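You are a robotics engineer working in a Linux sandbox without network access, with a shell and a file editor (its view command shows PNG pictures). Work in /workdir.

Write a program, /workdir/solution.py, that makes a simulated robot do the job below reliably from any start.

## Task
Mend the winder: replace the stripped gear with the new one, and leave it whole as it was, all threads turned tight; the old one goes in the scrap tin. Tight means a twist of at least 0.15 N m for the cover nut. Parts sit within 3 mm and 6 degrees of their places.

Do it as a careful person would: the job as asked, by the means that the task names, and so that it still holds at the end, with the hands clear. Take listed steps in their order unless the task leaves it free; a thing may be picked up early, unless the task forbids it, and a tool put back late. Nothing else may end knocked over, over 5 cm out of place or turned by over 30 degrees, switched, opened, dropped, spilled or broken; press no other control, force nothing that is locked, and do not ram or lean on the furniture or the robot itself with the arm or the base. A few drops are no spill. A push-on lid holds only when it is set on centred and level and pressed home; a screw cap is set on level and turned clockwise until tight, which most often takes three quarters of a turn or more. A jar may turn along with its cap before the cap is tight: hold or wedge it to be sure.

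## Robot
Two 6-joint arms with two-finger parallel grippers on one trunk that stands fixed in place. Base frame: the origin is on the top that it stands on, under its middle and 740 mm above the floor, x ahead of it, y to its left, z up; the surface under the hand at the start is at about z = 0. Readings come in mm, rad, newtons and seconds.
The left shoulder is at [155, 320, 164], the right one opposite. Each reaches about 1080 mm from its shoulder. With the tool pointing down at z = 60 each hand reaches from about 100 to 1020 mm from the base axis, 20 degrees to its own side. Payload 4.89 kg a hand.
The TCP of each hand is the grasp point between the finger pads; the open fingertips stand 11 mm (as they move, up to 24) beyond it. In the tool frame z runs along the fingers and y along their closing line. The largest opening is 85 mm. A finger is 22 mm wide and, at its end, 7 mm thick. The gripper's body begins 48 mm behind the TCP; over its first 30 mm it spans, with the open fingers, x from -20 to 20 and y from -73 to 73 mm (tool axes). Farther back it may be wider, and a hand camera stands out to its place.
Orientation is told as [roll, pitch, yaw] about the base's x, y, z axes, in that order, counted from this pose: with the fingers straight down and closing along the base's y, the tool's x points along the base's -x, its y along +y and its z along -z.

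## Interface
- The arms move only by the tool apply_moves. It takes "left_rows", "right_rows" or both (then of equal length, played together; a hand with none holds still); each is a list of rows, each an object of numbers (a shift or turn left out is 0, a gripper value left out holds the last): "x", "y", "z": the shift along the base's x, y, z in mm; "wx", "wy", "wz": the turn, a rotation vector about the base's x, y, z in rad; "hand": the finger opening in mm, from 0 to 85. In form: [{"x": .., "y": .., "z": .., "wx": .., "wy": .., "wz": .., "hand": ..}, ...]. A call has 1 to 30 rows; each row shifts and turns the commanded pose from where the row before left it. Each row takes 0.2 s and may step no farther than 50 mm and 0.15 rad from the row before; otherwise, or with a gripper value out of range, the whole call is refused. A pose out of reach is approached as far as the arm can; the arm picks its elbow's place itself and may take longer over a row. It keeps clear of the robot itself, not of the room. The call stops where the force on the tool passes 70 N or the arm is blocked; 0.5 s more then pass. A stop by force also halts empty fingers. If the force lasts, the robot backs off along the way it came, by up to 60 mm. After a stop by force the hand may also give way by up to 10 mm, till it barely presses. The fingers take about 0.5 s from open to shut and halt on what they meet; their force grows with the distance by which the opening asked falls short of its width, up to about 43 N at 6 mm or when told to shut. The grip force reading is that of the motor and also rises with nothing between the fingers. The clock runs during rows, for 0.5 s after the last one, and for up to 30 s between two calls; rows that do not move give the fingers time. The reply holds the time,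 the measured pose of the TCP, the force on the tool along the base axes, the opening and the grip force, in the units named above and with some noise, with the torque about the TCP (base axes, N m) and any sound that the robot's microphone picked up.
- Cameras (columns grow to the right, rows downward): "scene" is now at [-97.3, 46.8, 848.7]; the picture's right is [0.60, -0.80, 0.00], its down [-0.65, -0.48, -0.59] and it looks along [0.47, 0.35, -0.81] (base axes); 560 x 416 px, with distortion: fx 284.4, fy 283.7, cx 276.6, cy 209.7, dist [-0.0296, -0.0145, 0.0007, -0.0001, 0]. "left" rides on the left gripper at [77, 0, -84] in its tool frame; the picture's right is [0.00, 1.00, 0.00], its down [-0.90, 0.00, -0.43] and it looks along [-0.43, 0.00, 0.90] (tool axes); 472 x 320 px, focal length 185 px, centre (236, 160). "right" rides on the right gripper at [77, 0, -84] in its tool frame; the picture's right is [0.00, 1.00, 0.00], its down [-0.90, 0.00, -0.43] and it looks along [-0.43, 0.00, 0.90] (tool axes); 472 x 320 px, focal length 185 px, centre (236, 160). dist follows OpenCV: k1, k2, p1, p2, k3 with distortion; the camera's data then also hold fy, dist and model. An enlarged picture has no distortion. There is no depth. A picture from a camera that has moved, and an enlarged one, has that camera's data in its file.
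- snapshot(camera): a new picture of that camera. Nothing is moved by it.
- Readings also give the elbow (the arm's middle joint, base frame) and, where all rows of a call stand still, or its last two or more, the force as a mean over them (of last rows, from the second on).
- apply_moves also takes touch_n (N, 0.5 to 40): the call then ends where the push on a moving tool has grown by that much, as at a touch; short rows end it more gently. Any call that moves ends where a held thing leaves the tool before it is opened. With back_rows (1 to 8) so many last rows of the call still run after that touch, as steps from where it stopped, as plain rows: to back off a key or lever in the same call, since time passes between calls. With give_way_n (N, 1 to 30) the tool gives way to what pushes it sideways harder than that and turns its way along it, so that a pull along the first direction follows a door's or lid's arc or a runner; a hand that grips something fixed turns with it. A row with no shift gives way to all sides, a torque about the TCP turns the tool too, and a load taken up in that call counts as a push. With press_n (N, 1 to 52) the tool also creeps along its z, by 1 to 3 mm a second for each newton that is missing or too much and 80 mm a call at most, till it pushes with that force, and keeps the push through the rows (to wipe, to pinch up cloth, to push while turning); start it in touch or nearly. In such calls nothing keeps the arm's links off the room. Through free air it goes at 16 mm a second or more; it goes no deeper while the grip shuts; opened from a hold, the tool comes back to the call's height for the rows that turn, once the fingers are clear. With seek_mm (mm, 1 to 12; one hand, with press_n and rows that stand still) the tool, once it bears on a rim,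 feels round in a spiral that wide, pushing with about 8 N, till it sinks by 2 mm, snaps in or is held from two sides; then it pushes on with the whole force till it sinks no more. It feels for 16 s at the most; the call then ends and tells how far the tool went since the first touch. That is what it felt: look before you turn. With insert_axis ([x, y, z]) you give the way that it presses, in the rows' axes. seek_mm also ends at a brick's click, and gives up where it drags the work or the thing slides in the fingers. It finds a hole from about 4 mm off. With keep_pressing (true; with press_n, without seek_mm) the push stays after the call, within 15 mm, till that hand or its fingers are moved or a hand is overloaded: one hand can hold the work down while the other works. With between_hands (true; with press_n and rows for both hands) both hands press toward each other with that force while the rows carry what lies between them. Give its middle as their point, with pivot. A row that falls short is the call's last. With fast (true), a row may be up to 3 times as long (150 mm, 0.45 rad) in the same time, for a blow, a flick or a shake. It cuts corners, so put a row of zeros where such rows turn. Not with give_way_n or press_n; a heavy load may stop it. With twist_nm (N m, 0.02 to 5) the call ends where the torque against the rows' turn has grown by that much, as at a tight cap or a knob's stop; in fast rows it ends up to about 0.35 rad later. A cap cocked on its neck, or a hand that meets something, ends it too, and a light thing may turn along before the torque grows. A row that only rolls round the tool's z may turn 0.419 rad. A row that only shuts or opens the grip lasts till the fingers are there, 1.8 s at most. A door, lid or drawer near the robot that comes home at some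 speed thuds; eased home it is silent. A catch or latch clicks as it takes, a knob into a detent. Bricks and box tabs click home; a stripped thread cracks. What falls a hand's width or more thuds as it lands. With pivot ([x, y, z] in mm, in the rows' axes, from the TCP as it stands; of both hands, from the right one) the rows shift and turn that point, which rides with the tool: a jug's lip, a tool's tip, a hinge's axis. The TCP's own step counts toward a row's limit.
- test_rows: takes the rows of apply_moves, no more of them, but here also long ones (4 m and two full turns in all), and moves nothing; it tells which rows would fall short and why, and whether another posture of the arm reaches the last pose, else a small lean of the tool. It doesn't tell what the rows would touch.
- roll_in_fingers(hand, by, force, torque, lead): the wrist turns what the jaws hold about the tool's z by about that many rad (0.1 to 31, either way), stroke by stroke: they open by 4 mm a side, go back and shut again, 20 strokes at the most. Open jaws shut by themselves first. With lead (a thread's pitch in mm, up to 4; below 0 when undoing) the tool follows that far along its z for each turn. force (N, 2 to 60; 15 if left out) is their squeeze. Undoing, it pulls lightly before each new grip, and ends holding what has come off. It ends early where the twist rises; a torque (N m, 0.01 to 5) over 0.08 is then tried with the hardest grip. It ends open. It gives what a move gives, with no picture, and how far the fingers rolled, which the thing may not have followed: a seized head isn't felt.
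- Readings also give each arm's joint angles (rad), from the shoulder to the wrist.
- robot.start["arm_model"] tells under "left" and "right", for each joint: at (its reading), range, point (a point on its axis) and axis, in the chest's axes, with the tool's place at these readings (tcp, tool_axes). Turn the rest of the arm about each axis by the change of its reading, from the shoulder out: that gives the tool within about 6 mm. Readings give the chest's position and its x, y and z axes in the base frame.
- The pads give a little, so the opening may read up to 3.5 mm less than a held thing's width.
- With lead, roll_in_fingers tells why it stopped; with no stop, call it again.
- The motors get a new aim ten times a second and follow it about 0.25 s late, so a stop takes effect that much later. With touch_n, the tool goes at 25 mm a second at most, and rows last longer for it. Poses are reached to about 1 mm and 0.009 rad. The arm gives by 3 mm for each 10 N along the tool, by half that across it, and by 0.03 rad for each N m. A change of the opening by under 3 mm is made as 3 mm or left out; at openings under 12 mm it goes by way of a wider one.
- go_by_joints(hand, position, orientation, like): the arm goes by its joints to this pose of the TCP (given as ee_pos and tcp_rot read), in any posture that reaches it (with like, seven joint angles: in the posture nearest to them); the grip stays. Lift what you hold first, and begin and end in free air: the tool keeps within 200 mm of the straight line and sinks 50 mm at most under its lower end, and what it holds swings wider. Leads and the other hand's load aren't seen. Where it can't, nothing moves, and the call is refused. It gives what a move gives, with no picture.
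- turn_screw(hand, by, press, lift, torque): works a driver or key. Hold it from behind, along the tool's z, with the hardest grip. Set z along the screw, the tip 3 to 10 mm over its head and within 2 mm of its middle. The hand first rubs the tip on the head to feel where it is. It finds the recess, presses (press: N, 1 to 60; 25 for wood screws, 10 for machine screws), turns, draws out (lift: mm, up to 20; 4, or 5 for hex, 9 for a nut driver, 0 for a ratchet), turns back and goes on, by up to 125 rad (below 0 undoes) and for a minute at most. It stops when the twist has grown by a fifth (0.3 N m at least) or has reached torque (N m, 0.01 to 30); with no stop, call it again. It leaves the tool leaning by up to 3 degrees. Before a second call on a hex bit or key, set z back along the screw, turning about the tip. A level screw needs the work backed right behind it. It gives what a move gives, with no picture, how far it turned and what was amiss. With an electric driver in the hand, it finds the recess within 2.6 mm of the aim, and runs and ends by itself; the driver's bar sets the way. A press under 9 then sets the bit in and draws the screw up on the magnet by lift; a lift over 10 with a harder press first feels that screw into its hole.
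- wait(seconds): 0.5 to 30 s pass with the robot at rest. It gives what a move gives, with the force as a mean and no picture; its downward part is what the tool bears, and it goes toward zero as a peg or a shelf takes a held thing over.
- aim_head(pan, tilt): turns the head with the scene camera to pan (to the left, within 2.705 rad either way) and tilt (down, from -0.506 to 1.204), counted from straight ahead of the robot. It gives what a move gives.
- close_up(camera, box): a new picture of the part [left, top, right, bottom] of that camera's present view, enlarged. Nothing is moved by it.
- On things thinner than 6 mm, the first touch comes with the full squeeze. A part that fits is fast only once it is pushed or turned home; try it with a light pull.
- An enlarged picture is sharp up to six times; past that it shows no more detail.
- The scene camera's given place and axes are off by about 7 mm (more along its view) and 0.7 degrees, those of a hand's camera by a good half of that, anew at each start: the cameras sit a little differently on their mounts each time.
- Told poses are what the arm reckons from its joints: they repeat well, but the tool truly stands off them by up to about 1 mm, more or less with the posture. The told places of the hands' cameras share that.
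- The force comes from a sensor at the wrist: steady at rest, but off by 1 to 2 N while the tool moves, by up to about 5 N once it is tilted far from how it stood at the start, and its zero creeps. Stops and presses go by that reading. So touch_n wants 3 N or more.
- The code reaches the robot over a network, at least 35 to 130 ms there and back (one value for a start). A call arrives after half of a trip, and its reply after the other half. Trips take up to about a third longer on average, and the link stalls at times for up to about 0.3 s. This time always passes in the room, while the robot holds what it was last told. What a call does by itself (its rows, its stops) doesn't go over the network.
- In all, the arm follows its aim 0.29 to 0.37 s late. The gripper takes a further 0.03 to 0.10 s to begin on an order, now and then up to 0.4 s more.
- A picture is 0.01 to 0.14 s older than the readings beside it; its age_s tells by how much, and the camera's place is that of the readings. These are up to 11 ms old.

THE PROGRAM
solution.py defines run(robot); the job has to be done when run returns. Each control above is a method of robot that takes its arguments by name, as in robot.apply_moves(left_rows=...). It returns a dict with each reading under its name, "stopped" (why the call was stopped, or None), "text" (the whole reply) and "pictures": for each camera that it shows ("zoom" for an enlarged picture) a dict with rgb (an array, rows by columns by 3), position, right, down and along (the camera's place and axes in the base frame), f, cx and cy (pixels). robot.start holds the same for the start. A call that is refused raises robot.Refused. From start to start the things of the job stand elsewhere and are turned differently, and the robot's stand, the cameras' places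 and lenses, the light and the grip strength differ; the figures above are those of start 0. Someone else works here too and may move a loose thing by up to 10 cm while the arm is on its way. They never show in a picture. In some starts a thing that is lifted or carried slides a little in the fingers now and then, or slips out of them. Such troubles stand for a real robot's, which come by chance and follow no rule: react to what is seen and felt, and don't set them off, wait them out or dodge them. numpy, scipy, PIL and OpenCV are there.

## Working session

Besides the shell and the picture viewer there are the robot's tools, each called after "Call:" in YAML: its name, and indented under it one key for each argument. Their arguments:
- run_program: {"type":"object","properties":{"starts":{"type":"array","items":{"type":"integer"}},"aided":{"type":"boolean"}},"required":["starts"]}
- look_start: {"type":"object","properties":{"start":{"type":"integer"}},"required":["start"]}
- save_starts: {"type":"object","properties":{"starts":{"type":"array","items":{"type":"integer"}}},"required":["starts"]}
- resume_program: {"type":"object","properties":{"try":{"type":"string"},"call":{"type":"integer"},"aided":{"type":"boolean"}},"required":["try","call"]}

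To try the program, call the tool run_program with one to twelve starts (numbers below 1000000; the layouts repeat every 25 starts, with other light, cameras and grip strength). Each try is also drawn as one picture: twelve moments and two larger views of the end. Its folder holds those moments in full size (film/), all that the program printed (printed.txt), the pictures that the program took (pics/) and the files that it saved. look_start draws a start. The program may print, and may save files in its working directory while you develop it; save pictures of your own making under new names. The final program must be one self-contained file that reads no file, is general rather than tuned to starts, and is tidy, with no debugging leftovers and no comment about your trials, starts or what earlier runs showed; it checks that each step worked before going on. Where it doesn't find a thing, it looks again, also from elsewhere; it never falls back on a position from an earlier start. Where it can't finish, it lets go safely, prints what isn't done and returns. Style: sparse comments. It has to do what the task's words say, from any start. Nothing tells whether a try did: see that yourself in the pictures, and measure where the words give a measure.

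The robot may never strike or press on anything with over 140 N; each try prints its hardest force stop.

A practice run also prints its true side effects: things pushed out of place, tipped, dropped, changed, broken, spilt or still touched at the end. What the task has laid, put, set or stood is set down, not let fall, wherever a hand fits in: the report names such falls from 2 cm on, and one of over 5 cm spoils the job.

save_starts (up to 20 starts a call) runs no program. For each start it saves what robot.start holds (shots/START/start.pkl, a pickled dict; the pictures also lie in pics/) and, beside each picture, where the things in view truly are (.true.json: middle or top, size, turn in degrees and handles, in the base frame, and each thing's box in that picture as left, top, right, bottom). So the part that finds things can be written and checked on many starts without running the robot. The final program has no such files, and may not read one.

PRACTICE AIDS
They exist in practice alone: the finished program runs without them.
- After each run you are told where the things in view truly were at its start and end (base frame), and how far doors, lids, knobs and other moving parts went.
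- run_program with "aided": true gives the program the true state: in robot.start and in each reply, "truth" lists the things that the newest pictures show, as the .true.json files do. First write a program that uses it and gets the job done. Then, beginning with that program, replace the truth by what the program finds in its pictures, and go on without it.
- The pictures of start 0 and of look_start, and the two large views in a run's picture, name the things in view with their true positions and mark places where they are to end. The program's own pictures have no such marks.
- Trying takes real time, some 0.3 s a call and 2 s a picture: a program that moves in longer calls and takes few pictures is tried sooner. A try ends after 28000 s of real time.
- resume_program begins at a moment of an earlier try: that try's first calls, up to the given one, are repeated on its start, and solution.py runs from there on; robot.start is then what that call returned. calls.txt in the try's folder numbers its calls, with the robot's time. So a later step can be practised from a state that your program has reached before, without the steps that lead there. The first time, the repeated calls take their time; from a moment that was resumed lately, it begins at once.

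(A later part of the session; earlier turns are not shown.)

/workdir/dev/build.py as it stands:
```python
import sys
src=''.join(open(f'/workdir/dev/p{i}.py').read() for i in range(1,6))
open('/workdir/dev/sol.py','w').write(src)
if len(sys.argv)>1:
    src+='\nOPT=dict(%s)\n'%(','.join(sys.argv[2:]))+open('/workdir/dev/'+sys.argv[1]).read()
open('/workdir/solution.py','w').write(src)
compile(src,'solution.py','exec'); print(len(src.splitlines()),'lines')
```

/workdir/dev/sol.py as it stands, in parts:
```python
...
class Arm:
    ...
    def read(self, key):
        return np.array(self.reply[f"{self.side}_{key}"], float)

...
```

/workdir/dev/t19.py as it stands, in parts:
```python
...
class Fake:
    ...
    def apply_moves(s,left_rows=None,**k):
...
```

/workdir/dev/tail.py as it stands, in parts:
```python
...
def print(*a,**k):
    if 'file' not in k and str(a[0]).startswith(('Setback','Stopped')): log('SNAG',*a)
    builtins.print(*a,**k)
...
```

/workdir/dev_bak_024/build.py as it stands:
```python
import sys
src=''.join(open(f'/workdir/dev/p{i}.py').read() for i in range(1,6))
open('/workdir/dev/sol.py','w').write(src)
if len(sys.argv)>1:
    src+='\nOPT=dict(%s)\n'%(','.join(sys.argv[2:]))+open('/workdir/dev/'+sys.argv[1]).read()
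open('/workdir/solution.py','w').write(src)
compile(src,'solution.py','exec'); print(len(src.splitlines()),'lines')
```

```bash
cd /workdir/runs; cp /workdir/solution.py /workdir/solution_024.py; grep -v "apply_moves$\|close_up$\|snapshot$\|test_rows$" 025_start2008/calls.txt | head; ls 025_start2008/pics | wc -l; ls 025_start2008/pics | grep png | tr '\n' ' '; cat /workdir/dev/tail.py; cat /workdir/dev/chk.py
```

```text
190
000_left.png 000_right.png 000_scene.png 004_left.png 005_left.png 008_left.png 009_zoom.png 013_left.png 014_zoom.png 017_left.png 018_zoom.png 022_zoom.png 023_zoom.png 026_zoom.png 027_zoom.png 047_zoom.png 056_zoom.png 060_left.png 061_zoom.png 064_left.png 065_zoom.png 095_zoom.png 103_zoom.png 107_left.png 108_zoom.png 110_left.png 111_zoom.png 140_zoom.png 148_zoom.png 151_left.png 152_zoom.png 155_left.png 156_zoom.png 162_zoom.png 169_zoom.png 173_left.png 174_zoom.png 176_left.png 177_zoom.png 182_zoom.png 199_zoom.png 201_zoom.png 206_zoom.png 209_zoom.png 213_left.png 216_zoom.png 219_zoom.png 228_left.png 229_zoom.png 234_left.png 235_zoom.png 238_zoom.png 240_zoom.png 249_left.png 250_zoom.png 255_left.png 256_zoom.png 260_zoom.png 262_zoom.png 270_left.png 271_zoom.png 350_zoom.png 357_zoom.png 360_left.png 363_left.png 366_left.png 370_zoom.png 373_zoom.png 376_zoom.png 379_zoom.png 381_zoom.png 390_left.png 391_zoom.png 425_left.png 426_zoom.png 429_zoom.png 431_zoom.png 440_left.png 441_zoom.png 477_left.png 478_zoom.png 481_zoom.png 486_zoom.png 494_zoom.png 495_zoom.png 505_zoom.png 506_zoom.png 509_left.png 510_zoom.png 511_left.png 512_zoom.png 513_left.png 514_zoom.png 515_left.png 516_zoom.png import pickle, time, traceback
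np.set_printoptions(precision=2,suppress=True,linewidth=220)
LOG=open('log.txt','w'); ST=dict(truth=None,clock=0,n=0,calls=0,tests=0,t0=time.time())
def log(*a): print('%6.1f c%d'%(ST['clock'],ST['calls']),*a,file=LOG,flush=True)
class Proxy:
    def __init__(s,r): s._r=r
    def __getattr__(s,k):
        f=getattr(s._r,k)
        if k in('start','Refused'): return f
        def g(**kw):
            if ST['clock']>OPT.get('cap',9999) or ST['tests']>1500: raise RuntimeError('cap')
            r=f(**kw); ST['calls']+=1; ST['clock']=r.get('clock',ST['clock'])
            if r.get('truth') is not None and k in('snapshot','close_up'): ST['truth']=r['truth']
            if k in('snapshot','close_up'): ST['pic']=r['pictures']['zoom' if k=='close_up' else kw['camera']]
            if k=='test_rows':
                ST['tests']+=1
                if 'every row is in reach' not in r['text']: log('      test',r['text'][:130].replace('\n',' '))
            if k=='apply_moves':
                sd='left' if 'left_rows' in kw else 'right'; rows=kw[sd+'_rows']
                ex=[l[:150] for l in r['text'].split('\n') if not l.startswith(('left_','right_','clock','chest','head pan','left joints','right joints','stopped in'))]
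                log('      mv',sd[0],len(rows),{a:b for a,b in kw.items() if 'rows' not in a} or '','p',r[sd+'_ee_pos'],r[sd+'_tcp_rot'],'F',r[sd+'_force'],'Mz',r[sd+'_moment'][2],'g',r[sd+'_finger_gap'],(r['stopped'] or '')[10:75],ex or '')
            return r
        return g
NAMES={'winder':('ball winder',(0,-14.5,55.5)),'scrap tin':('scrap tin',(0,0,12)),'stripped gear':('stripped gear',(0,0,11)),'new gear':('gear',(0,0,11)),'cover':('gear cover',(0,17.4,11.5)),'nut':('cover nut',(0,0,10)),'core':('winding core',(0,0,39))}
def err(part):
    if part.local is None: return ''
    n,o=NAMES[part.name]; c=put(part.frame,o); out='at %s y%.0f t%.0f'%(part.frame[:3,3].round(1),np.degrees(yaw_of(part.frame)),np.degrees(tilt_of(part.frame)))
    ts=[t for t in ST['truth'] or [] if t['name']==n and 'centre' in t]
    if ts:
        t=min(ts,key=lambda t:np.linalg.norm(t['centre']-c)); out+=' ERR %s true y%.0f t%.0f'%((c-t['centre']).round(1),t['yaw']+90,t['tilt'])
    return out
_fit=fit; FITS=[]
def fit(*a,**k):
    r=_fit(*a,**k); FITS.append((round(float(r[1]),2),round(float(r[2]),2))); return r
def wrap(cls,name,depth):
    f=getattr(cls,name)
    def g(self,*a,**k):
        part=next((x for x in a if isinstance(x,Part)),None); del FITS[:]
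        if depth<2: log('  '*depth+'>',name,part.name if part else '')
        before=part.local.copy() if name=='check_hold' else None
        r=f(self,*a,**k)
        log('  '*depth+'<',name,part.name if part else '',r if isinstance(r,(bool,np.bool_,list)) else '',err(part) if part else '',sorted(FITS)[::-1][:3] if depth==2 else '',
            '' if before is None else 'd %s %s'%((part.local-before)[:3,3],np.degrees(Rotation.from_matrix(part.local[:3,:3]@before[:3,:3].T).as_rotvec()).round(1)))
        return r
    setattr(cls,name,g)
for n in('take','park','line_up','close_on','bring','offer','locate','pull_core','unscrew','tighten','sweep','hunt','examine','pick_up','scan','nudge','drag','set_down'): wrap(Mender,n,1)
for n in('sight','find','check_hold'): wrap(Mender,n,2)
_look=Mender.look
def look(self,points=None):
    v=_look(self,points); ST['n']+=1
    part=None if points is None else next((p for p in self.parts if p.local is not None and len(p.points)==len(points) and np.allclose(p.cloud,points)),None)
    pickle.dump(dict(pic=ST['pic'],tool=v.tool,gap=v.gap,gain=self.gain,mount=self.mount.copy(),truth=ST['truth'],part=part and self.parts.index(part),held=self.hand.load and self.parts.index(self.hand.load),
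        frames=[None if p.local is None or p.lost else p.frame for p in self.parts]),open('v%03d_%s.pkl'%(ST['n'],part.name.split()[0] if part else 'all' if points is None else 'spot'),'wb'))
    log('    view',ST['n']); return v
Mender.look=look
def state(m):
    return dict(mount=m.mount,gain=m.gain,table=m.table and m.table.__dict__,eye=m.eye,load=m.hand.load and m.parts.index(m.hand.load),parts=[(None if p.on is None else 'hand' if p.on is m.hand else m.parts.index(p.on),p.local,p.lost) for p in m.parts])
def restore(m,s):
    m.mount[:]=s['mount']; m.gain=s['gain']; m.eye=s['eye']; m.table=Table.__new__(Table); m.table.__dict__=s['table']; m.hand.load=s['load'] and m.parts[s['load']]
    for p,(on,l,lost) in zip(m.parts,s['parts']): p.on=None if on is None else m.hand if on=='hand' else m.parts[on]; p.local=l; p.lost=lost
_att=Mender.attempt; _steps=Mender.steps
def attempt(self,step,*a):
    k=ST['step']=ST.get('step',OPT.get('first',0)-1)+1
    pickle.dump(state(self),open('state%d.pkl'%k,'wb'))
    log('STEP',k,step.__name__,'real %.0f'%(time.time()-ST['t0'])); r=_att(self,step,*a)
    if step.__name__=='survey':
        log('mount',np.degrees(self.mount[:3]),self.mount[3:],'gain',self.gain,FITS[-1:]); [log('   ',p.name,err(p)) for p in(self.winder,self.new,self.tin)]
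    return r
Mender.attempt=attempt
def steps(self):
    if 'STATE' in globals(): restore(self,pickle.loads(STATE))
    if 'only' in OPT: return [_steps(self)[k] for k in OPT['only']]
    return _steps(self)[OPT.get('first',0):OPT.get('last',99)]
Mender.steps=steps
import builtins
def print(*a,**k):
    if 'file' not in k and str(a[0]).startswith(('Setback','Stopped')): log('SNAG',*a)
    builtins.print(*a,**k)
_best=Silhouettes.best
def best(self,rounds=3):
    r=_best(self,rounds)
    if r[0]>.3 or rounds==3: log('      sil',rounds,'%.2f'%r[0],put(r[1],self.part.middle).round(0),'t%.0f'%np.degrees(tilt_of(r[1])),'n',len(self.patches))
    return r
Silhouettes.best=best
RNG=np.random.default_rng(); DROPS=dict(OPT.get('drop',{})); _move=Arm.move
def move(self,stops,opening=None,step=48.0):
    p=self.load
    if p and DROPS.get(p.name) and np.linalg.norm((stops[-1]-self.aim)[:2,3])>60 and RNG.random()<OPT.get('chance',1):
        DROPS[p.name]-=1; fr=self.path(stops,28.0); d=np.array([np.linalg.norm((f-fr[0])[:2,3]) for f in fr])
        k=int(np.argmax(d>RNG.uniform(0.02,OPT.get('far',.9))*d[-1])); rows=rows_along(fr[:k+2]); rows[k-1]['hand']=min(85,self.gap+25)
        log('DROP',p.name,(fr[k]@p.local)[:3,3].round(0)); self.play(rows+[STILL]); self.play([{'z':45.}]*2); self.play([{'hand':0}])
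    return _move(self,stops,opening,step)
Arm.move=move
_close=Mender.close_on; _hold=Mender.hold; _push=Arm.push; _pick=Mender.pick_up
SL=dict(slide=RNG.random()<OPT.get('slide',0),nosnap=RNG.random()<OPT.get('nosnap',0),nudge=RNG.random()<OPT.get('nudge',0),by=0)
def close_on(self,part,goal,width):
    if SL['slide'] and part is self.core and part.on is None and not part.awry:
        SL['slide']=False; SL['by']=RNG.uniform(8,26); log('SLIDE',SL['by']); goal=raised(goal,SL['by']); width-=SL['by']*.11
    return _close(self,part,goal,width)
def hold(self,part):
    _hold(self,part); part.local[2,3]+=SL['by']; SL['by']=0
def push(self,force,steps,step):
    if force==34 and SL['nosnap']: SL['nosnap']=False; log('NOSNAP'); force=9
    return _push(self,force,steps,step)
def pick_up(self,part):
    if SL['nudge']: SL['nudge']=False; log('NUDGE'); self.nudge(part); raise Snag('nudged')
    return _pick(self,part)
Mender.close_on=close_on; Mender.hold=hold; Arm.push=push; Mender.pick_up=pick_up
_run=run
def run(robot):
    ST['truth']=robot.start.get('truth')
    if 'left' not in robot.start.get('pictures',{}): robot.start['pictures']=robot.snapshot(camera='left')['pictures']
    try: _run(Proxy(robot))
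    except Exception: print(traceback.format_exc()[-400:] if 'cap' not in traceback.format_exc()[-9:] else 'cap')
    print('t',ST['clock'],'real %.0f'%(time.time()-ST['t0']),'tests',ST['tests'],'views',ST['n'])
import glob,re,sys
for f in sorted(glob.glob('/workdir/runs/%s_*/log.txt'%sys.argv[1])):
    L=open(f).read().split('\n'); tw=[]; fmax=0
    for i,l in enumerate(L):
        if '< tighten' in l: tw.append(re.search(r'Mz (\S+)',L[i-1]).group(1))
        m=re.search(r' F \[([^\]]*)\]',l)
        if m: fmax=max(fmax,sum(float(x)**2 for x in m.group(1).split(','))**.5)
    ev=[re.search(r'(snap|crack|thud|pop)',l).group(1) for l in L if re.search(r'snap|crack|thud|pop',l)]
    odd=[l.split('<')[1].strip()[:24] for l in L if '<' in l and (' False' in l or 'locate' in l)]
    big=[l.split('check_hold')[1][:9]+l[l.rindex(' d ')+2:] for l in L if 'check_hold' in l and ' d [' in l and max(abs(float(x)) for x in re.search(r' d \[([^\]]*)\]',l).group(1).split())>3.5]
    print(f.split('start')[1][:-8],tw,'Fmax %.0f'%fmax,ev,odd[:5],big,[l.split('Setback: ')[1][:30] for l in L if 'Setback' in l][:6])
```

View /workdir/runs/025_start2008/film.png

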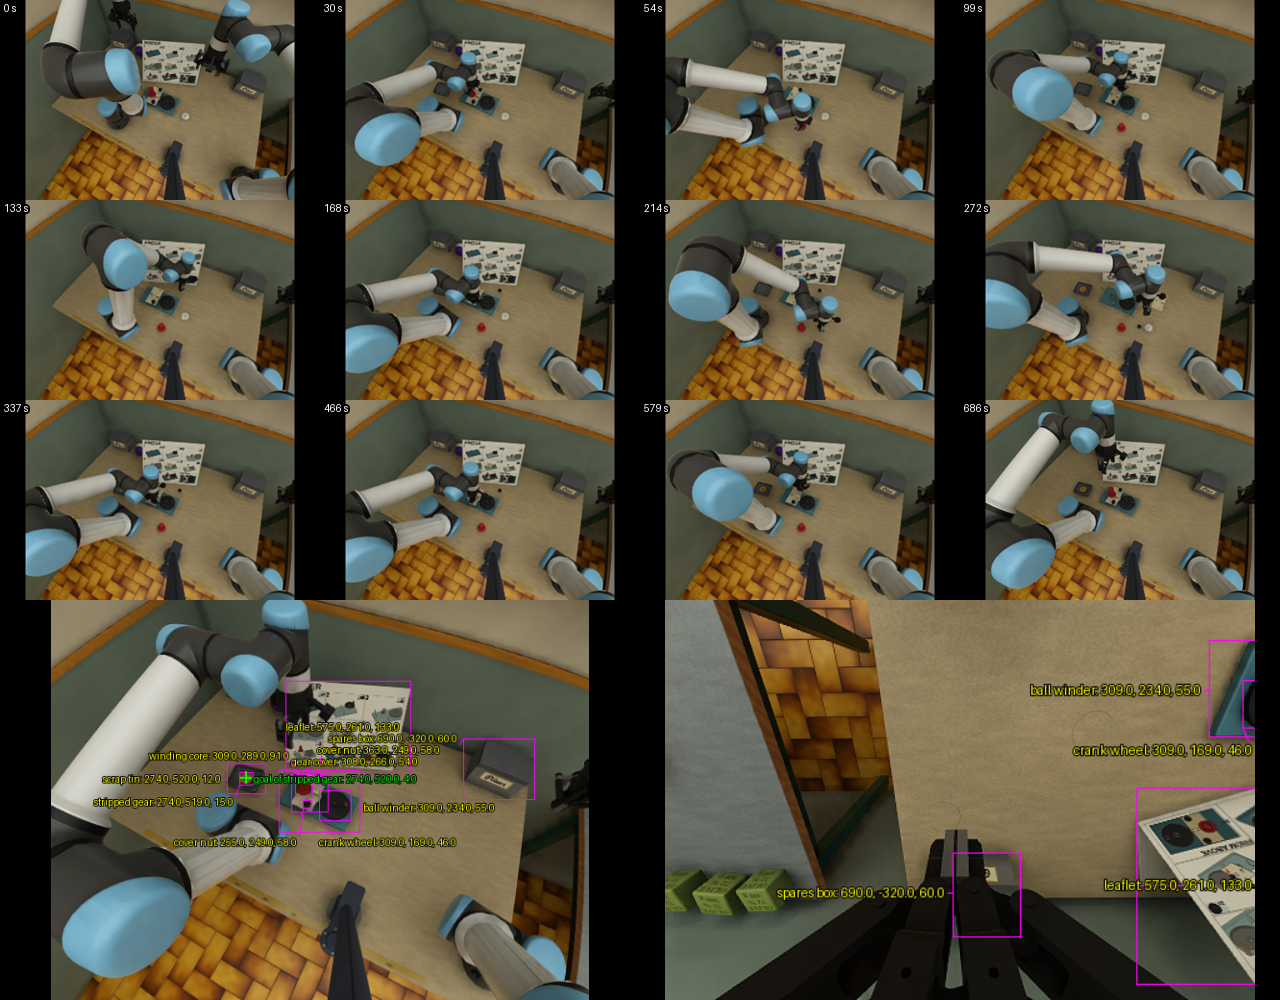

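```bash
cd /workdir/dev && python3 build.py tail.py cap=1600; cd ../runs/025_start2008/pics; python3 - <<'E'
from PIL import Image
n=['255_left','256_zoom','260_zoom','262_zoom','270_left','271_zoom','350_zoom','357_zoom','370_zoom','373_zoom','379_zoom','381_zoom']
im=Image.new('RGB',(472*3,320*4))
for i,k in enumerate(n): im.paste(Image.open(k+'.png').resize((472,320)),(472*(i%3),320*(i//3)))
im.save('/tmp/m.png')
E
```

```text
1783 lines
```

View /tmp/m.png

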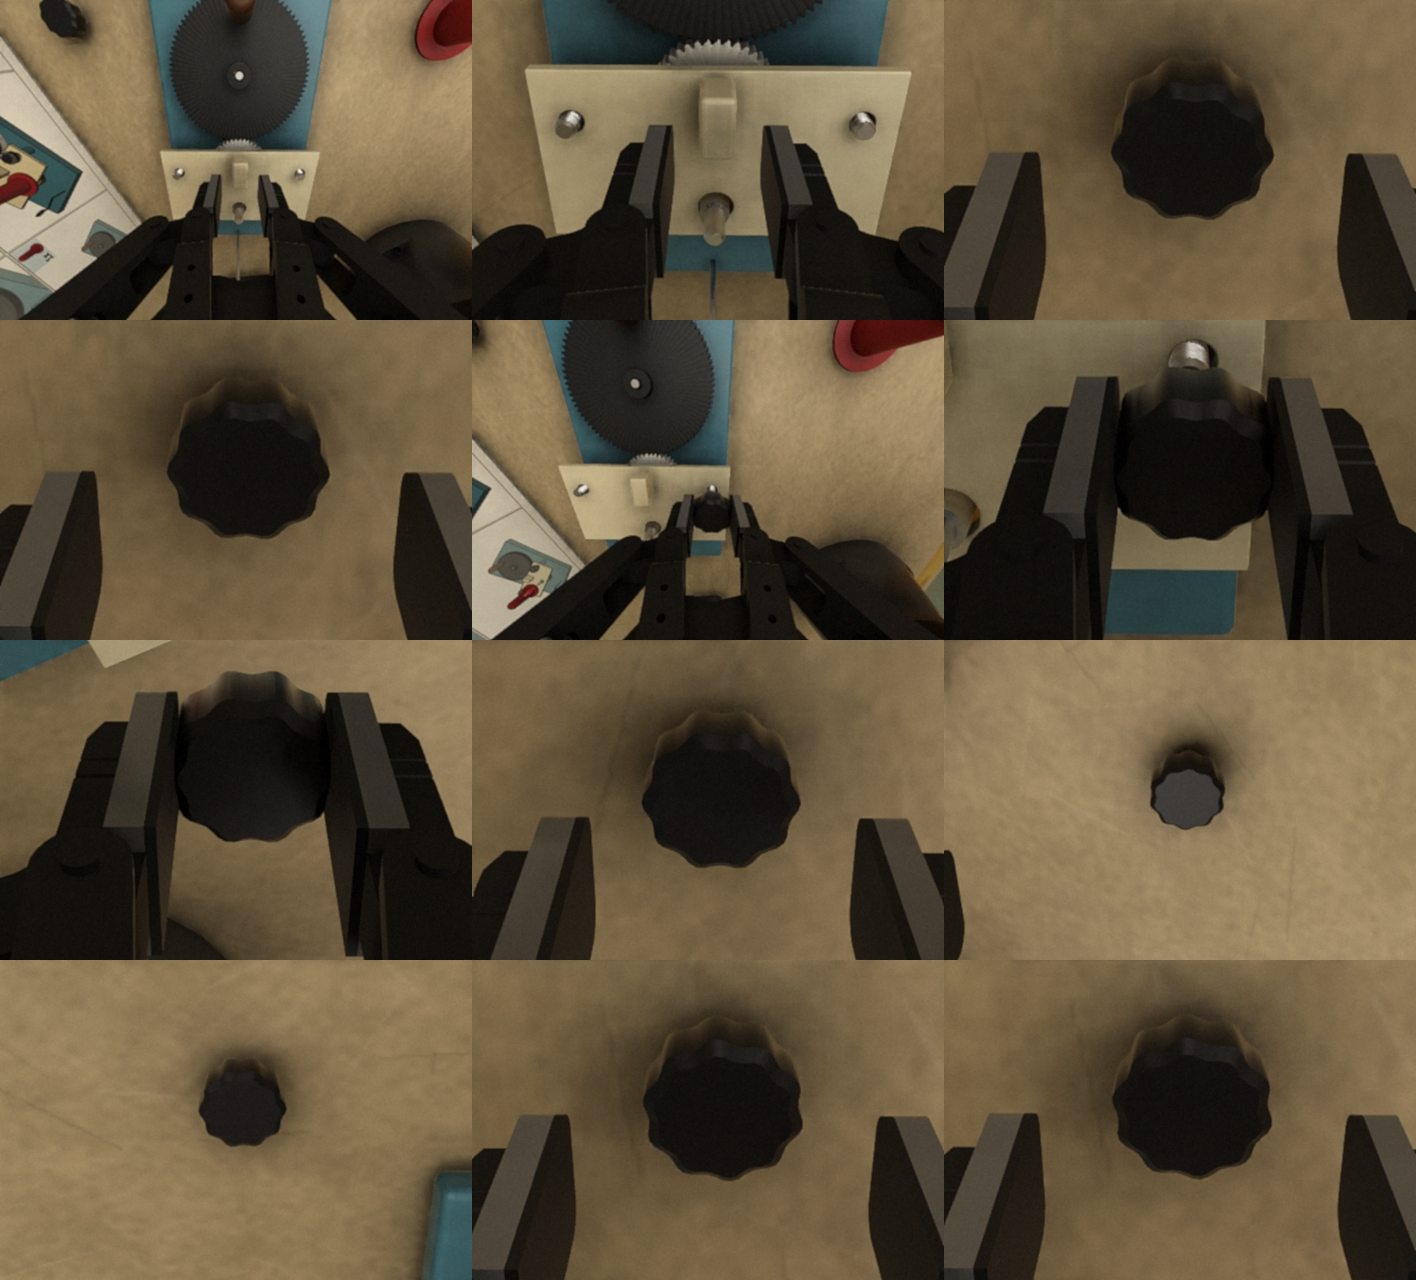

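Call:
run_program:
  starts: [2008,3009,9015,10016]
  aided: true

```text
start 2008: the program ran to its end; ended at 616 s after 427 calls; force stops 0; side effects: none; picture: runs/026_start2008/film.png
truly, at the start (base frame, mm): crank wheel middle [310.0, 170.0, 46.0], turned -90.0 degrees; gear middle [277.0, 18.0, 11.0], turned -109.0 degrees; gear cover middle [310.0, 267.0, 55.0], turned -90.0 degrees; cover nut middle [256.0, 250.0, 58.0], turned -90.0 degrees; cover nut middle [364.0, 250.0, 58.0], turned -90.0 degrees; winding core middle [310.0, 290.0, 91.0], turned -90.0 degrees; stripped gear middle [310.0, 250.0, 31.0], turned -90.0 degrees; scrap tin top [274.0, 520.0, 4.0], turned -80.0 degrees; leaflet middle [575.0, 261.0, 133.0], turned -70.0 degrees; ball winder middle [310.0, 235.0, 55.0], turned -90.0 degrees; scrap tin middle [274.0, 520.0, 12.0], turned -80.0 degrees; practice yarn middle [690.0, 600.0, 44.0], turned -76.0 degrees
truly, at the end (base frame, mm): crank wheel middle [310.0, 170.0, 46.0], turned -90.0 degrees; gear middle [310.0, 249.0, 31.0], turned -139.0 degrees; gear cover middle [309.0, 267.0, 54.0], turned -90.0 degrees; cover nut middle [256.0, 249.0, 58.0], turned 31.0 degrees; cover nut middle [364.0, 249.0, 58.0], turned -9.0 degrees; winding core middle [310.0, 290.0, 91.0], turned -90.0 degrees; stripped gear middle [275.0, 523.0, 15.0], turned -3.0 degrees; scrap tin top [274.0, 520.0, 4.0], turned -80.0 degrees; ball winder middle [310.0, 235.0, 55.0], turned -90.0 degrees; leaflet middle [575.0, 261.0, 133.0], turned -70.0 degrees; scrap tin middle [274.0, 520.0, 12.0], turned -80.0 degrees; spares box middle [690.0, -320.0, 60.0], turned -93.0 degrees
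Setback: the stripped gear did not come to stand.
The winder is mended.
t 616.0 real 3529 tests 66 views 93

start 3009: the program ran to its end; ended at 609 s after 436 calls; force stops 0; side effects: none; picture: runs/026_start3009/film.png
truly, at the start (base frame, mm): crank wheel middle [260.0, 170.0, 46.0], turned -90.0 degrees; spindle pinion middle [260.0, 290.0, 43.0], turned -90.0 degrees; gear middle [153.0, -7.0, 11.0], turned 17.0 degrees; gear cover middle [260.0, 267.0, 55.0], turned -90.0 degrees; cover nut middle [206.0, 250.0, 58.0], turned -90.0 degrees; cover nut middle [314.0, 250.0, 58.0], turned -90.0 degrees; winding core middle [260.0, 290.0, 91.0], turned -90.0 degrees; scrap tin top [346.0, 498.0, 4.0], turned -52.0 degrees; scrap tin middle [346.0, 498.0, 12.0], turned -52.0 degrees; leaflet middle [550.0, 265.0, 133.0], turned -89.0 degrees; practice yarn middle [640.0, 600.0, 44.0], turned -76.0 degrees; spares box middle [640.0, 790.0, 60.0], turned -86.0 degrees; spares box middle [640.0, -320.0, 60.0], turned -93.0 degrees
truly, at the end (base frame, mm): crank wheel middle [259.0, 170.0, 46.0], turned -90.0 degrees; gear middle [259.0, 249.0, 31.0], turned 1.0 degrees; gear cover middle [260.0, 267.0, 54.0], turned -90.0 degrees; cover nut middle [205.0, 249.0, 58.0], turned -62.0 degrees; cover nut middle [313.0, 250.0, 58.0], turned 28.0 degrees; winding core middle [259.0, 289.0, 91.0], turned -90.0 degrees; stripped gear middle [344.0, 498.0, 15.0], turned -45.0 degrees; scrap tin top [346.0, 498.0, 4.0], turned -52.0 degrees; ball winder middle [259.0, 235.0, 55.0], turned -90.0 degrees; leaflet middle [550.0, 265.0, 133.0], turned -89.0 degrees; spares box middle [640.0, -320.0, 60.0], turned -93.0 degrees; scrap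 tin middle [346.0, 498.0, 12.0], turned -52.0 degrees
The winder is mended.
t 608.8 real 3639 tests 62 views 78

start 9015: the program ran to its end; ended at 528 s after 348 calls; force stops 0; side effects: none; picture: runs/026_start9015/film.png
truly, at the start (base frame, mm): crank wheel middle [310.0, 120.0, 46.0], turned -90.0 degrees; spindle pinion middle [310.0, 240.0, 43.0], turned -90.0 degrees; gear middle [429.0, 72.0, 11.0], turned -74.0 degrees; gear cover middle [310.0, 217.0, 55.0], turned -90.0 degrees; cover nut middle [256.0, 200.0, 58.0], turned -90.0 degrees; cover nut middle [364.0, 200.0, 58.0], turned -90.0 degrees; winding core middle [310.0, 240.0, 91.0], turned -90.0 degrees; stripped gear middle [310.0, 200.0, 31.0], turned -90.0 degrees; scrap tin top [293.0, 491.0, 4.0], turned -54.0 degrees; scrap tin middle [293.0, 491.0, 12.0], turned -54.0 degrees; ball winder middle [310.0, 185.0, 55.0], turned -90.0 degrees; leaflet middle [581.0, 263.0, 133.0], turned -90.0 degrees; practice yarn middle [690.0, 550.0, 44.0], turned -76.0 degrees; spares box middle [690.0, 740.0, 60.0], turned -86.0 degrees
truly, at the end (base frame, mm): crank wheel middle [309.0, 120.0, 46.0], turned -90.0 degrees; gear middle [309.0, 199.0, 31.0], turned -120.0 degrees; gear cover middle [309.0, 217.0, 54.0], turned -90.0 degrees; cover nut middle [255.0, 199.0, 58.0], turned 13.0 degrees; cover nut middle [363.0, 200.0, 58.0], turned 57.0 degrees; winding core middle [309.0, 239.0, 91.0], turned -90.0 degrees; stripped gear middle [291.0, 491.0, 15.0], turned -45.0 degrees; scrap tin top [293.0, 491.0, 4.0], turned -54.0 degrees; ball winder middle [309.0, 185.0, 55.0], turned -90.0 degrees; leaflet middle [581.0, 263.0, 133.0], turned -90.0 degrees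; scrap tin middle [293.0, 491.0, 12.0], turned -54.0 degrees; spares box middle [690.0, -370.0, 60.0], turned -93.0 degrees
The winder is mended.
t 528.2 real 3120 tests 34 views 78

start 10016: the program ran to its end; ended at 571 s after 365 calls; force stops 0; side effects: none; picture: runs/026_start10016/film.png
truly, at the start (base frame, mm): crank wheel middle [310.0, 120.0, 46.0], turned -90.0 degrees; spindle pinion middle [310.0, 240.0, 43.0], turned -90.0 degrees; gear middle [209.0, -7.0, 11.0], turned -34.0 degrees; gear cover middle [310.0, 217.0, 55.0], turned -90.0 degrees; cover nut middle [256.0, 200.0, 58.0], turned -90.0 degrees; cover nut middle [364.0, 200.0, 58.0], turned -90.0 degrees; winding core middle [310.0, 240.0, 91.0], turned -90.0 degrees; stripped gear middle [310.0, 200.0, 31.0], turned -90.0 degrees; scrap tin top [423.0, 439.0, 4.0], turned -60.0 degrees; leaflet middle [611.0, 92.0, 133.0], turned -83.0 degrees; ball winder middle [310.0, 185.0, 55.0], turned -90.0 degrees; scrap tin middle [423.0, 439.0, 12.0], turned -60.0 degrees; practice yarn middle [690.0, 550.0, 44.0], turned -76.0 degrees; spares box middle [690.0, 740.0, 60.0], turned -86.0 degrees
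truly, at the end (base frame, mm): crank wheel middle [310.0, 120.0, 46.0], turned -90.0 degrees; gear middle [310.0, 201.0, 31.0], turned -51.0 degrees; gear cover middle [311.0, 218.0, 54.0], turned -90.0 degrees; cover nut middle [256.0, 200.0, 58.0], turned 17.0 degrees; cover nut middle [364.0, 201.0, 58.0], turned 24.0 degrees; winding core middle [310.0, 241.0, 91.0], turned -89.0 degrees; stripped gear middle [423.0, 439.0, 15.0], turned -45.0 degrees; scrap tin top [423.0, 439.0, 4.0], turned -60.0 degrees; ball winder middle [310.0, 186.0, 55.0], turned -90.0 degrees; scrap tin middle [423.0, 439.0, 12.0], turned -60.0 degrees; leaflet middle [611.0, 92.0, 133.0], turned -83.0 degrees; spares box middle [690.0, -370.0, 60.0], turned -93.0 degrees
The winder is mended.
t 570.5 real 3349 tests 36 views 80
```

```bash
cd /workdir/dev; python3 chk.py 026; grep -n -B14 -A12 "Setback" ../runs/026_start2008/log.txt | cut -c1-230; sed -n 245,330p ../runs/025_start2008/calls.txt | tr '\n' ';'
```

```text
10016 ['0.32', '0.3'] Fmax 26 ['pop', 'snap'] ['sight cover False at [35', 'locate cover  at [ 326.5'] [] []
2008 ['0.34', '0.36'] Fmax 26 ['pop', 'snap'] ['sight winder False at [3', 'locate stripped gear  at', 'sight new gear False at ', 'locate new gear  at [340'] [] ['the stripped gear did not come']
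3009 ['0.42', '0.47'] Fmax 37 ['pop', 'snap'] [] [] []
9015 ['0.37', '0.34'] Fmax 32 ['pop', 'snap'] [] [] []
236- 242.9 c156       test left hand would fall short: row 8 (row 8: the arm would meet the robot's body; short by 3.0 mm and 0.0 rad; no clear posture reach
237- 242.9 c157       test left hand would fall short: row 6 (row 6: the arm would meet the robot's body; short by 5.0 mm and 0.0 rad; no clear posture reach
238- 242.9 c158       test left hand would fall short: row 9 (row 9: the arm would meet the robot's body; short by 5.0 mm and 0.0 rad; no clear posture reach
239- 242.9 c159       test left hand would fall short: row 9 (row 9: the arm would meet the robot's body; short by 5.0 mm and 0.0 rad; no clear posture reach
240- 249.2 c161       mv l 19  p [273.8, 518.1, 81.7] [0.003, 0.003, 1.579] F [-0.5, 0.0, -0.3] Mz 0.0 g 18.8  
241- 250.3 c162       mv l 2 {'touch_n': 4.0} p [273.7, 518.2, 76.4] [0.003, 0.003, 1.579] F [-0.4, -0.2, 0.1] Mz -0.01 g 18.8  
242- 250.3 c163     view 38
243- 250.3 c163     < sight scrap tin True at [272.3 520.8   0. ] y100 t0 ERR [-1.7  0.8  0. ] true y10 t0 [(0.91, 0.8)] 
244- 251.6 c164       mv l 2  p [273.7, 518.3, 76.5] [0.003, 0.003, 1.579] F [-0.4, -0.2, 0.0] Mz -0.01 g 18.8  
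245- 251.6 c165     view 39
246- 251.6 c165     < sight scrap tin True at [272.2 521.6  -0. ] y100 t0 ERR [-1.8  1.6 -0. ] true y10 t0 [(0.81, 0.79)] 
247- 252.8 c166       mv l 2  p [273.7, 518.3, 76.4] [0.003, 0.003, 1.579] F [-0.3, -0.1, 0.1] Mz 0.0 g 18.8  
248- 252.8 c166   > set_down stripped gear
249- 255.7 c167       mv l 12 {'touch_n': 4.0} p [273.9, 518.6, 41.4] [0.003, 0.003, 1.579] F [-0.4, -0.2, 0.4] Mz 0.0 g 18.8  ["left hand out of reach, approached as far as the arm can: row 11 (row 11: the arm would meet the robo
250: 255.7 c167 SNAG Setback: the stripped gear did not come to stand.
251- 256.9 c168       mv l 2  p [273.9, 518.6, 41.5] [0.003, 0.003, 1.579] F [-0.4, -0.2, 0.6] Mz -0.01 g 18.8  
252- 261.6 c169       mv l 20 {'touch_n': 10} p [273.7, 518.3, 121.1] [0.003, 0.003, 1.579] F [-0.2, 0.1, -1.4] Mz -0.01 g 18.8  
253- 261.6 c169   > park stripped gear
254- 261.6 c170     view 40
255- 261.6 c170     < check_hold stripped gear True at [273.9 517.7  85.4] y0 t0 ERR [-0.1 -1.3  1.4] true y0 t0 [(0.55, 0.77), (0.52, 0.77), (0.52, 0.77)] d [-0.71 -0.06  1.  ] [ 0.  0. -0.]
256- 264.5 c172       mv l 8  p [388.8, 569.9, 56.5] [0.003, 0.003, 1.579] F [-0.3, 0.3, -0.1] Mz 0.0 g 18.8  
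257- 265.7 c173       mv l 2 {'touch_n': 4.0} p [388.5, 569.8, 51.4] [0.003, 0.003, 1.579] F [-0.8, -0.2, 0.3] Mz -0.02 g 18.8  
258- 265.7 c173   > set_down stripped gear
259- 267.5 c174       mv l 7 {'touch_n': 4.0} p [388.9, 570.3, 37.1] [0.003, 0.003, 1.579] F [0.0, -0.2, 1.2] Mz 0.0 g 18.8  row 6 (left hand): the force on the tool changed by as much as w 
260- 268.6 c175       mv l 1  p [388.9, 570.3, 37.1] [0.003, 0.003, 1.579] F [0.0, 0.0, 1.1] Mz -0.01 g 33.2  
261- 269.8 c176       mv l 2  p [388.9, 570.2, 61.6] [0.003, 0.002, 1.579] F [0.3, -0.3, -0.5] Mz -0.02 g 33.2  
262- 269.8 c176   < set_down stripped gear  at [389.1 569.7   0. ] y0 t0 ERR [115.1  50.7 -84. ] true y0 t0  
245 338.9 s apply_moves;246 340.0 s apply_moves;247 340.9 s apply_moves;248 342.1 s apply_moves;249 343.3 s apply_moves;250 344.4 s apply_moves;251 345.6 s apply_moves;252 346.7 s apply_moves;253 347.7 s apply_moves;254 348.8 s apply_moves;255 349.9 s apply_moves;256 351.0 s apply_moves;257 352.1 s apply_moves;258 353.3 s apply_moves;259 354.4 s apply_moves;260 355.6 s apply_moves;261 356.5 s apply_moves;262 357.6 s apply_moves;263 358.8 s apply_moves;264 359.9 s apply_moves;265 361.1 s apply_moves;266 362.2 s apply_moves;267 363.4 s apply_moves;268 364.3 s apply_moves;269 365.5 s apply_moves;270 366.7 s apply_moves;271 367.8 s apply_moves;272 369.0 s apply_moves;273 370.1 s apply_moves;274 371.3 s apply_moves;275 372.2 s apply_moves;276 373.4 s apply_moves;277 374.6 s apply_moves;278 375.8 s apply_moves;279 376.9 s apply_moves;280 378.1 s apply_moves;281 379.2 s apply_moves;282 380.1 s apply_moves;283 381.3 s apply_moves;284 382.4 s apply_moves;285 383.5 s apply_moves;286 384.7 s apply_moves;287 385.8 s apply_moves;288 386.9 s apply_moves;289 388.1 s apply_moves;290 389.0 s apply_moves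;291 390.2 s apply_moves;292 391.3 s apply_moves;293 392.4 s apply_moves;294 393.6 s apply_moves;295 394.7 s apply_moves;296 395.6 s apply_moves;297 396.8 s apply_moves;298 398.1 s apply_moves;299 399.2 s apply_moves;300 400.3 s apply_moves;301 401.5 s apply_moves;302 402.4 s apply_moves;303 403.6 s apply_moves;304 404.8 s apply_moves;305 405.9 s apply_moves;306 407.2 s apply_moves;307 408.3 s apply_moves;308 409.4 s apply_moves;309 410.4 s apply_moves;310 411.5 s apply_moves;311 416.5 s apply_moves;312 416.6 s close_up;313 417.0 s test_rows;314 420.2 s apply_moves;315 421.5 s apply_moves;316 423.2 s apply_moves;317 424.3 s apply_moves;318 425.6 s apply_moves;319 425.7 s close_up;320 425.9 s test_rows;321 427.6 s apply_moves;322 427.7 s snapshot;323 427.9 s test_rows;324 431.0 s apply_moves;325 431.1 s snapshot;326 431.3 s test_rows;327 435.2 s apply_moves;328 435.3 s snapshot;329 442.5 s test_rows;330 443.8 s apply_moves;
```

```bash
cd /workdir/runs; sed -n 205,246p 025_start2008/calls.txt | tr '\n' ';'; echo; cat 025_start2008/pics/271_zoom.json | head -c 900; echo; ls 025_start2008/pics | grep -c true; grep -n "offer" -A0 026_start2008/log.txt | cut -c1-200; python3 - <<'E'
import glob,re
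# number of offer tries per part over the logged runs
import collections
C=collections.defaultdict(list)
for f in sorted(glob.glob('/workdir/runs/02[0126]_*/log.txt')):
    L=open(f).read().split('\n'); n=None
    for l in L:
        if '> offer' in l: n=0; name=l.split('> offer')[1].strip()
        elif n is not None and 'touch_n' in l: n+=1
        elif n is not None and ('< offer' in l or 'SNAG' in l): C[name].append(n); n=None
for k,v in C.items(): print(k,sorted(collections.Counter(v).items()))
E
```

```text
205 294.6 s test_rows;206 297.3 s apply_moves;207 297.4 s close_up;208 298.3 s apply_moves;209 298.4 s close_up;210 299.4 s apply_moves;211 301.5 s apply_moves;212 302.7 s apply_moves;213 304.4 s apply_moves;214 304.6 s test_rows;215 308.9 s apply_moves;216 310.3 s apply_moves;217 310.4 s snapshot;218 310.5 s close_up;219 311.7 s apply_moves;220 314.1 s apply_moves;221 315.3 s apply_moves;222 316.6 s apply_moves;223 316.7 s snapshot;224 316.8 s close_up;225 317.2 s test_rows;226 319.7 s apply_moves;227 319.8 s close_up;228 320.8 s apply_moves;229 320.8 s close_up;230 321.8 s apply_moves;231 323.9 s apply_moves;232 325.1 s apply_moves;233 326.8 s apply_moves;234 327.0 s test_rows;235 330.8 s apply_moves;236 332.1 s apply_moves;237 332.2 s snapshot;238 332.3 s close_up;239 332.6 s test_rows;240 332.7 s test_rows;241 334.1 s apply_moves;242 335.3 s apply_moves;243 336.6 s apply_moves;244 337.7 s apply_moves;245 338.9 s apply_moves;246 340.0 s apply_moves;
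{"position": [257.1, 171.6, 180.5], "right": [-0.9999, -0.0081, 0.0071], "down": [-0.0043, 0.9036, 0.4284], "along": [-0.0099, 0.4283, -0.9036], "f": 778.9, "cx": 232.6, "cy": -3.8, "age_s": 0.02}
0
375: 340.2 c252   > offer new gear
--
386: 352.5 c262   < offer new gear  at [309.8 249.7  20.5] y-30 t0 ERR [  0.8  -0.3 -29.5] true y-49 t0  
--
418: 370.9 c280   > offer cover
--
421: 374.8 c282   < offer cover  at [309.2 249.3  43. ] y0 t0 ERR [  0.1  -0.3 -33.6] true y0 t0  
--
456: 394.4 c303   > offer nut
--
459: 396.9 c305   < offer nut  at [256.1 249.6  54.5] y174 t0 ERR [  0.1   0.6 -13.5] true y145 t1  
--
522: 486.3 c352   > offer nut
--
525: 488.9 c354   < offer nut  at [363.3 249.9  54.3] y178 t0 ERR [ -0.7  -1.2 -12.7] true y108 t0  
--
589: 589.5 c402   > offer core
--
592: 592.8 c404   < offer core  at [309.7 289.2  53.2] y0 t0 ERR [  1.6   0.2 -22.8] true y0 t0  
nut [(1, 66), (2, 1), (4, 1)]
core [(1, 39), (2, 1)]
new gear [(1, 14), (2, 9), (3, 5)]
cover [(1, 24), (2, 4)]
```

```bash
cd /workdir; cat > solution.py <<'E'
import numpy as np
def show(r):
    print(r['clock'],r['left_ee_pos'],r['left_tcp_rot'],r['left_force'],r['left_finger_gap'],r['left_joint angles'],r['stopped'])
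    print([l[:400] for l in r['text'].split('\n') if not l.startswith(('left_','right_','clock','chest','head pan'))])
def truth(robot):
    for c in('left','scene'):
        r=robot.snapshot(camera=c)
        print(c,[(t['name'],np.round(t['centre'],1).tolist(),t.get('tilt')) for t in r['truth'] if t['name'] in('cover nut','ball winder','gear cover') and 'centre' in t])
def run(robot):
    show(robot.start); truth(robot)
    for k in range(3):
        show(robot.apply_moves(left_rows=[{'z':-3.}]*2,touch_n=4))
    truth(robot)
E
```

```text
(no output)
```

Call:
resume_program:
  try: "025_start2008"
  call: 243
  aided: true

```text
start 2008: the program ran to its end; ended at 340 s after 7 calls; force stops 0; side effects: winder nut is still touched; picture: runs/027_start2008/film.png
truly, at the start (base frame, mm): crank wheel middle [310.0, 170.0, 46.0], turned -90.0 degrees; gear middle [277.0, 18.0, 11.0], turned -109.0 degrees; gear cover middle [310.0, 267.0, 55.0], turned -90.0 degrees; cover nut middle [256.0, 250.0, 58.0], turned -90.0 degrees; cover nut middle [364.0, 250.0, 58.0], turned -90.0 degrees; winding core middle [310.0, 290.0, 91.0], turned -90.0 degrees; stripped gear middle [310.0, 250.0, 31.0], turned -90.0 degrees; scrap tin top [274.0, 520.0, 4.0], turned -80.0 degrees; leaflet middle [575.0, 261.0, 133.0], turned -70.0 degrees; ball winder middle [310.0, 235.0, 55.0], turned -90.0 degrees; scrap tin middle [274.0, 520.0, 12.0], turned -80.0 degrees; practice yarn middle [690.0, 600.0, 44.0], turned -76.0 degrees
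truly, at the end (base frame, mm): crank wheel middle [310.0, 170.0, 46.0], turned -90.0 degrees; spindle pinion middle [309.0, 289.0, 43.0], turned -90.0 degrees; gear middle [309.0, 249.0, 31.0], turned -110.0 degrees; gear cover middle [308.0, 267.0, 54.0], turned -90.0 degrees; cover nut middle [255.0, 249.0, 65.0], turned 119.0 degrees; cover nut middle [450.0, 129.0, 10.0], turned 57.0 degrees; winding core middle [131.0, 129.0, 39.0], turned -90.0 degrees; stripped gear middle [274.0, 519.0, 15.0], turned 0.0 degrees; scrap tin top [274.0, 520.0, 4.0], turned -80.0 degrees; ball winder middle [309.0, 235.0, 55.0], turned -90.0 degrees; scrap tin middle [274.0, 520.0, 12.0], turned -80.0 degrees; leaflet middle [575.0, 261.0, 133.0], turned -70.0 degrees; spares box middle [690.0, -320.0, 60.0], turned -93.0 degrees
 lies on the row's line, as far along as the tool got
["left joints allow a turn about the tool's z of: [5.934, -0.175]", "stopped in row 4 (left hand): the force on the tool changed by as much as was asked; the commanded pose now lies on the row's line, as far along as the tool got"]
left [('gear cover', [308.0, 267.0, 54.0], 1), ('cover nut', [255.0, 249.0, 65.0], 0), ('cover nut', [450.0, 129.0, 10.0], 0), ('ball winder', [309.0, 235.0, 55.0], 0)]
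scene [('gear cover', [308.0, 267.0, 54.0], 1), ('cover nut', [255.0, 249.0, 65.0], 0), ('cover nut', [450.0, 129.0, 10.0], 0), ('ball winder', [309.0, 235.0, 55.0], 0)]
337.8 [255.2, 248.8, 83.3] [-0.003, 0.009, 2.714] [0.7, -1.1, 0.5] 25.5 [0.18, -0.522, 0.0, 2.651, 2.14, 1.573, 2.894] stopped in row 2 (left hand): the force on the tool changed by as much as was asked; the commanded pose now lies on the row's line, as far along as the tool got
["left joints allow a turn about the tool's z of: [5.934, -0.175]", "stopped in row 2 (left hand): the force on the tool changed by as much as was asked; the commanded pose now lies on the row's line, as far along as the tool got"]
338.8 [255.2, 248.8, 83.3] [-0.003, 0.009, 2.714] [0.4, -0.8, 0.6] 25.5 [0.18, -0.522, 0.0, 2.651, 2.14, 1.573, 2.894] stopped in row 2 (left hand): the force on the tool changed by as much as was asked; the commanded pose now lies on the row's line, as far along as the tool got
["left joints allow a turn about the tool's z of: [5.934, -0.175]", "stopped in row 2 (left hand): the force on the tool changed by as much as was asked; the commanded pose now lies on the row's line, as far along as the tool got"]
339.9 [255.2, 248.8, 83.3] [-0.003, 0.009, 2.714] [0.6, -0.8, 1.0] 25.5 [0.18, -0.522, 0.0, 2.651, 2.14, 1.573, 2.894] stopped in row 2 (left hand): the force on the tool changed by as much as was asked; the commanded pose now lies on the row's line, as far along as the tool got
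["left joints allow a turn about the tool's z of: [5.934, -0.175]", "stopped in row 2 (left hand): the force on the tool changed by as much as was asked; the commanded pose now lies on the row's line, as far along as the tool got"]
left [('gear cover', [308.0, 267.0, 54.0], 1), ('cover nut', [255.0, 249.0, 65.0], 0), ('cover nut', [450.0, 129.0, 10.0], 0), ('ball winder', [309.0, 235.0, 55.0], 0)]
scene [('gear cover', [308.0, 267.0, 54.0], 1), ('cover nut', [255.0, 249.0, 65.0], 0), ('cover nut', [450.0, 129.0, 10.0], 0), ('ball winder', [309.0, 235.0, 55.0], 0)]
```

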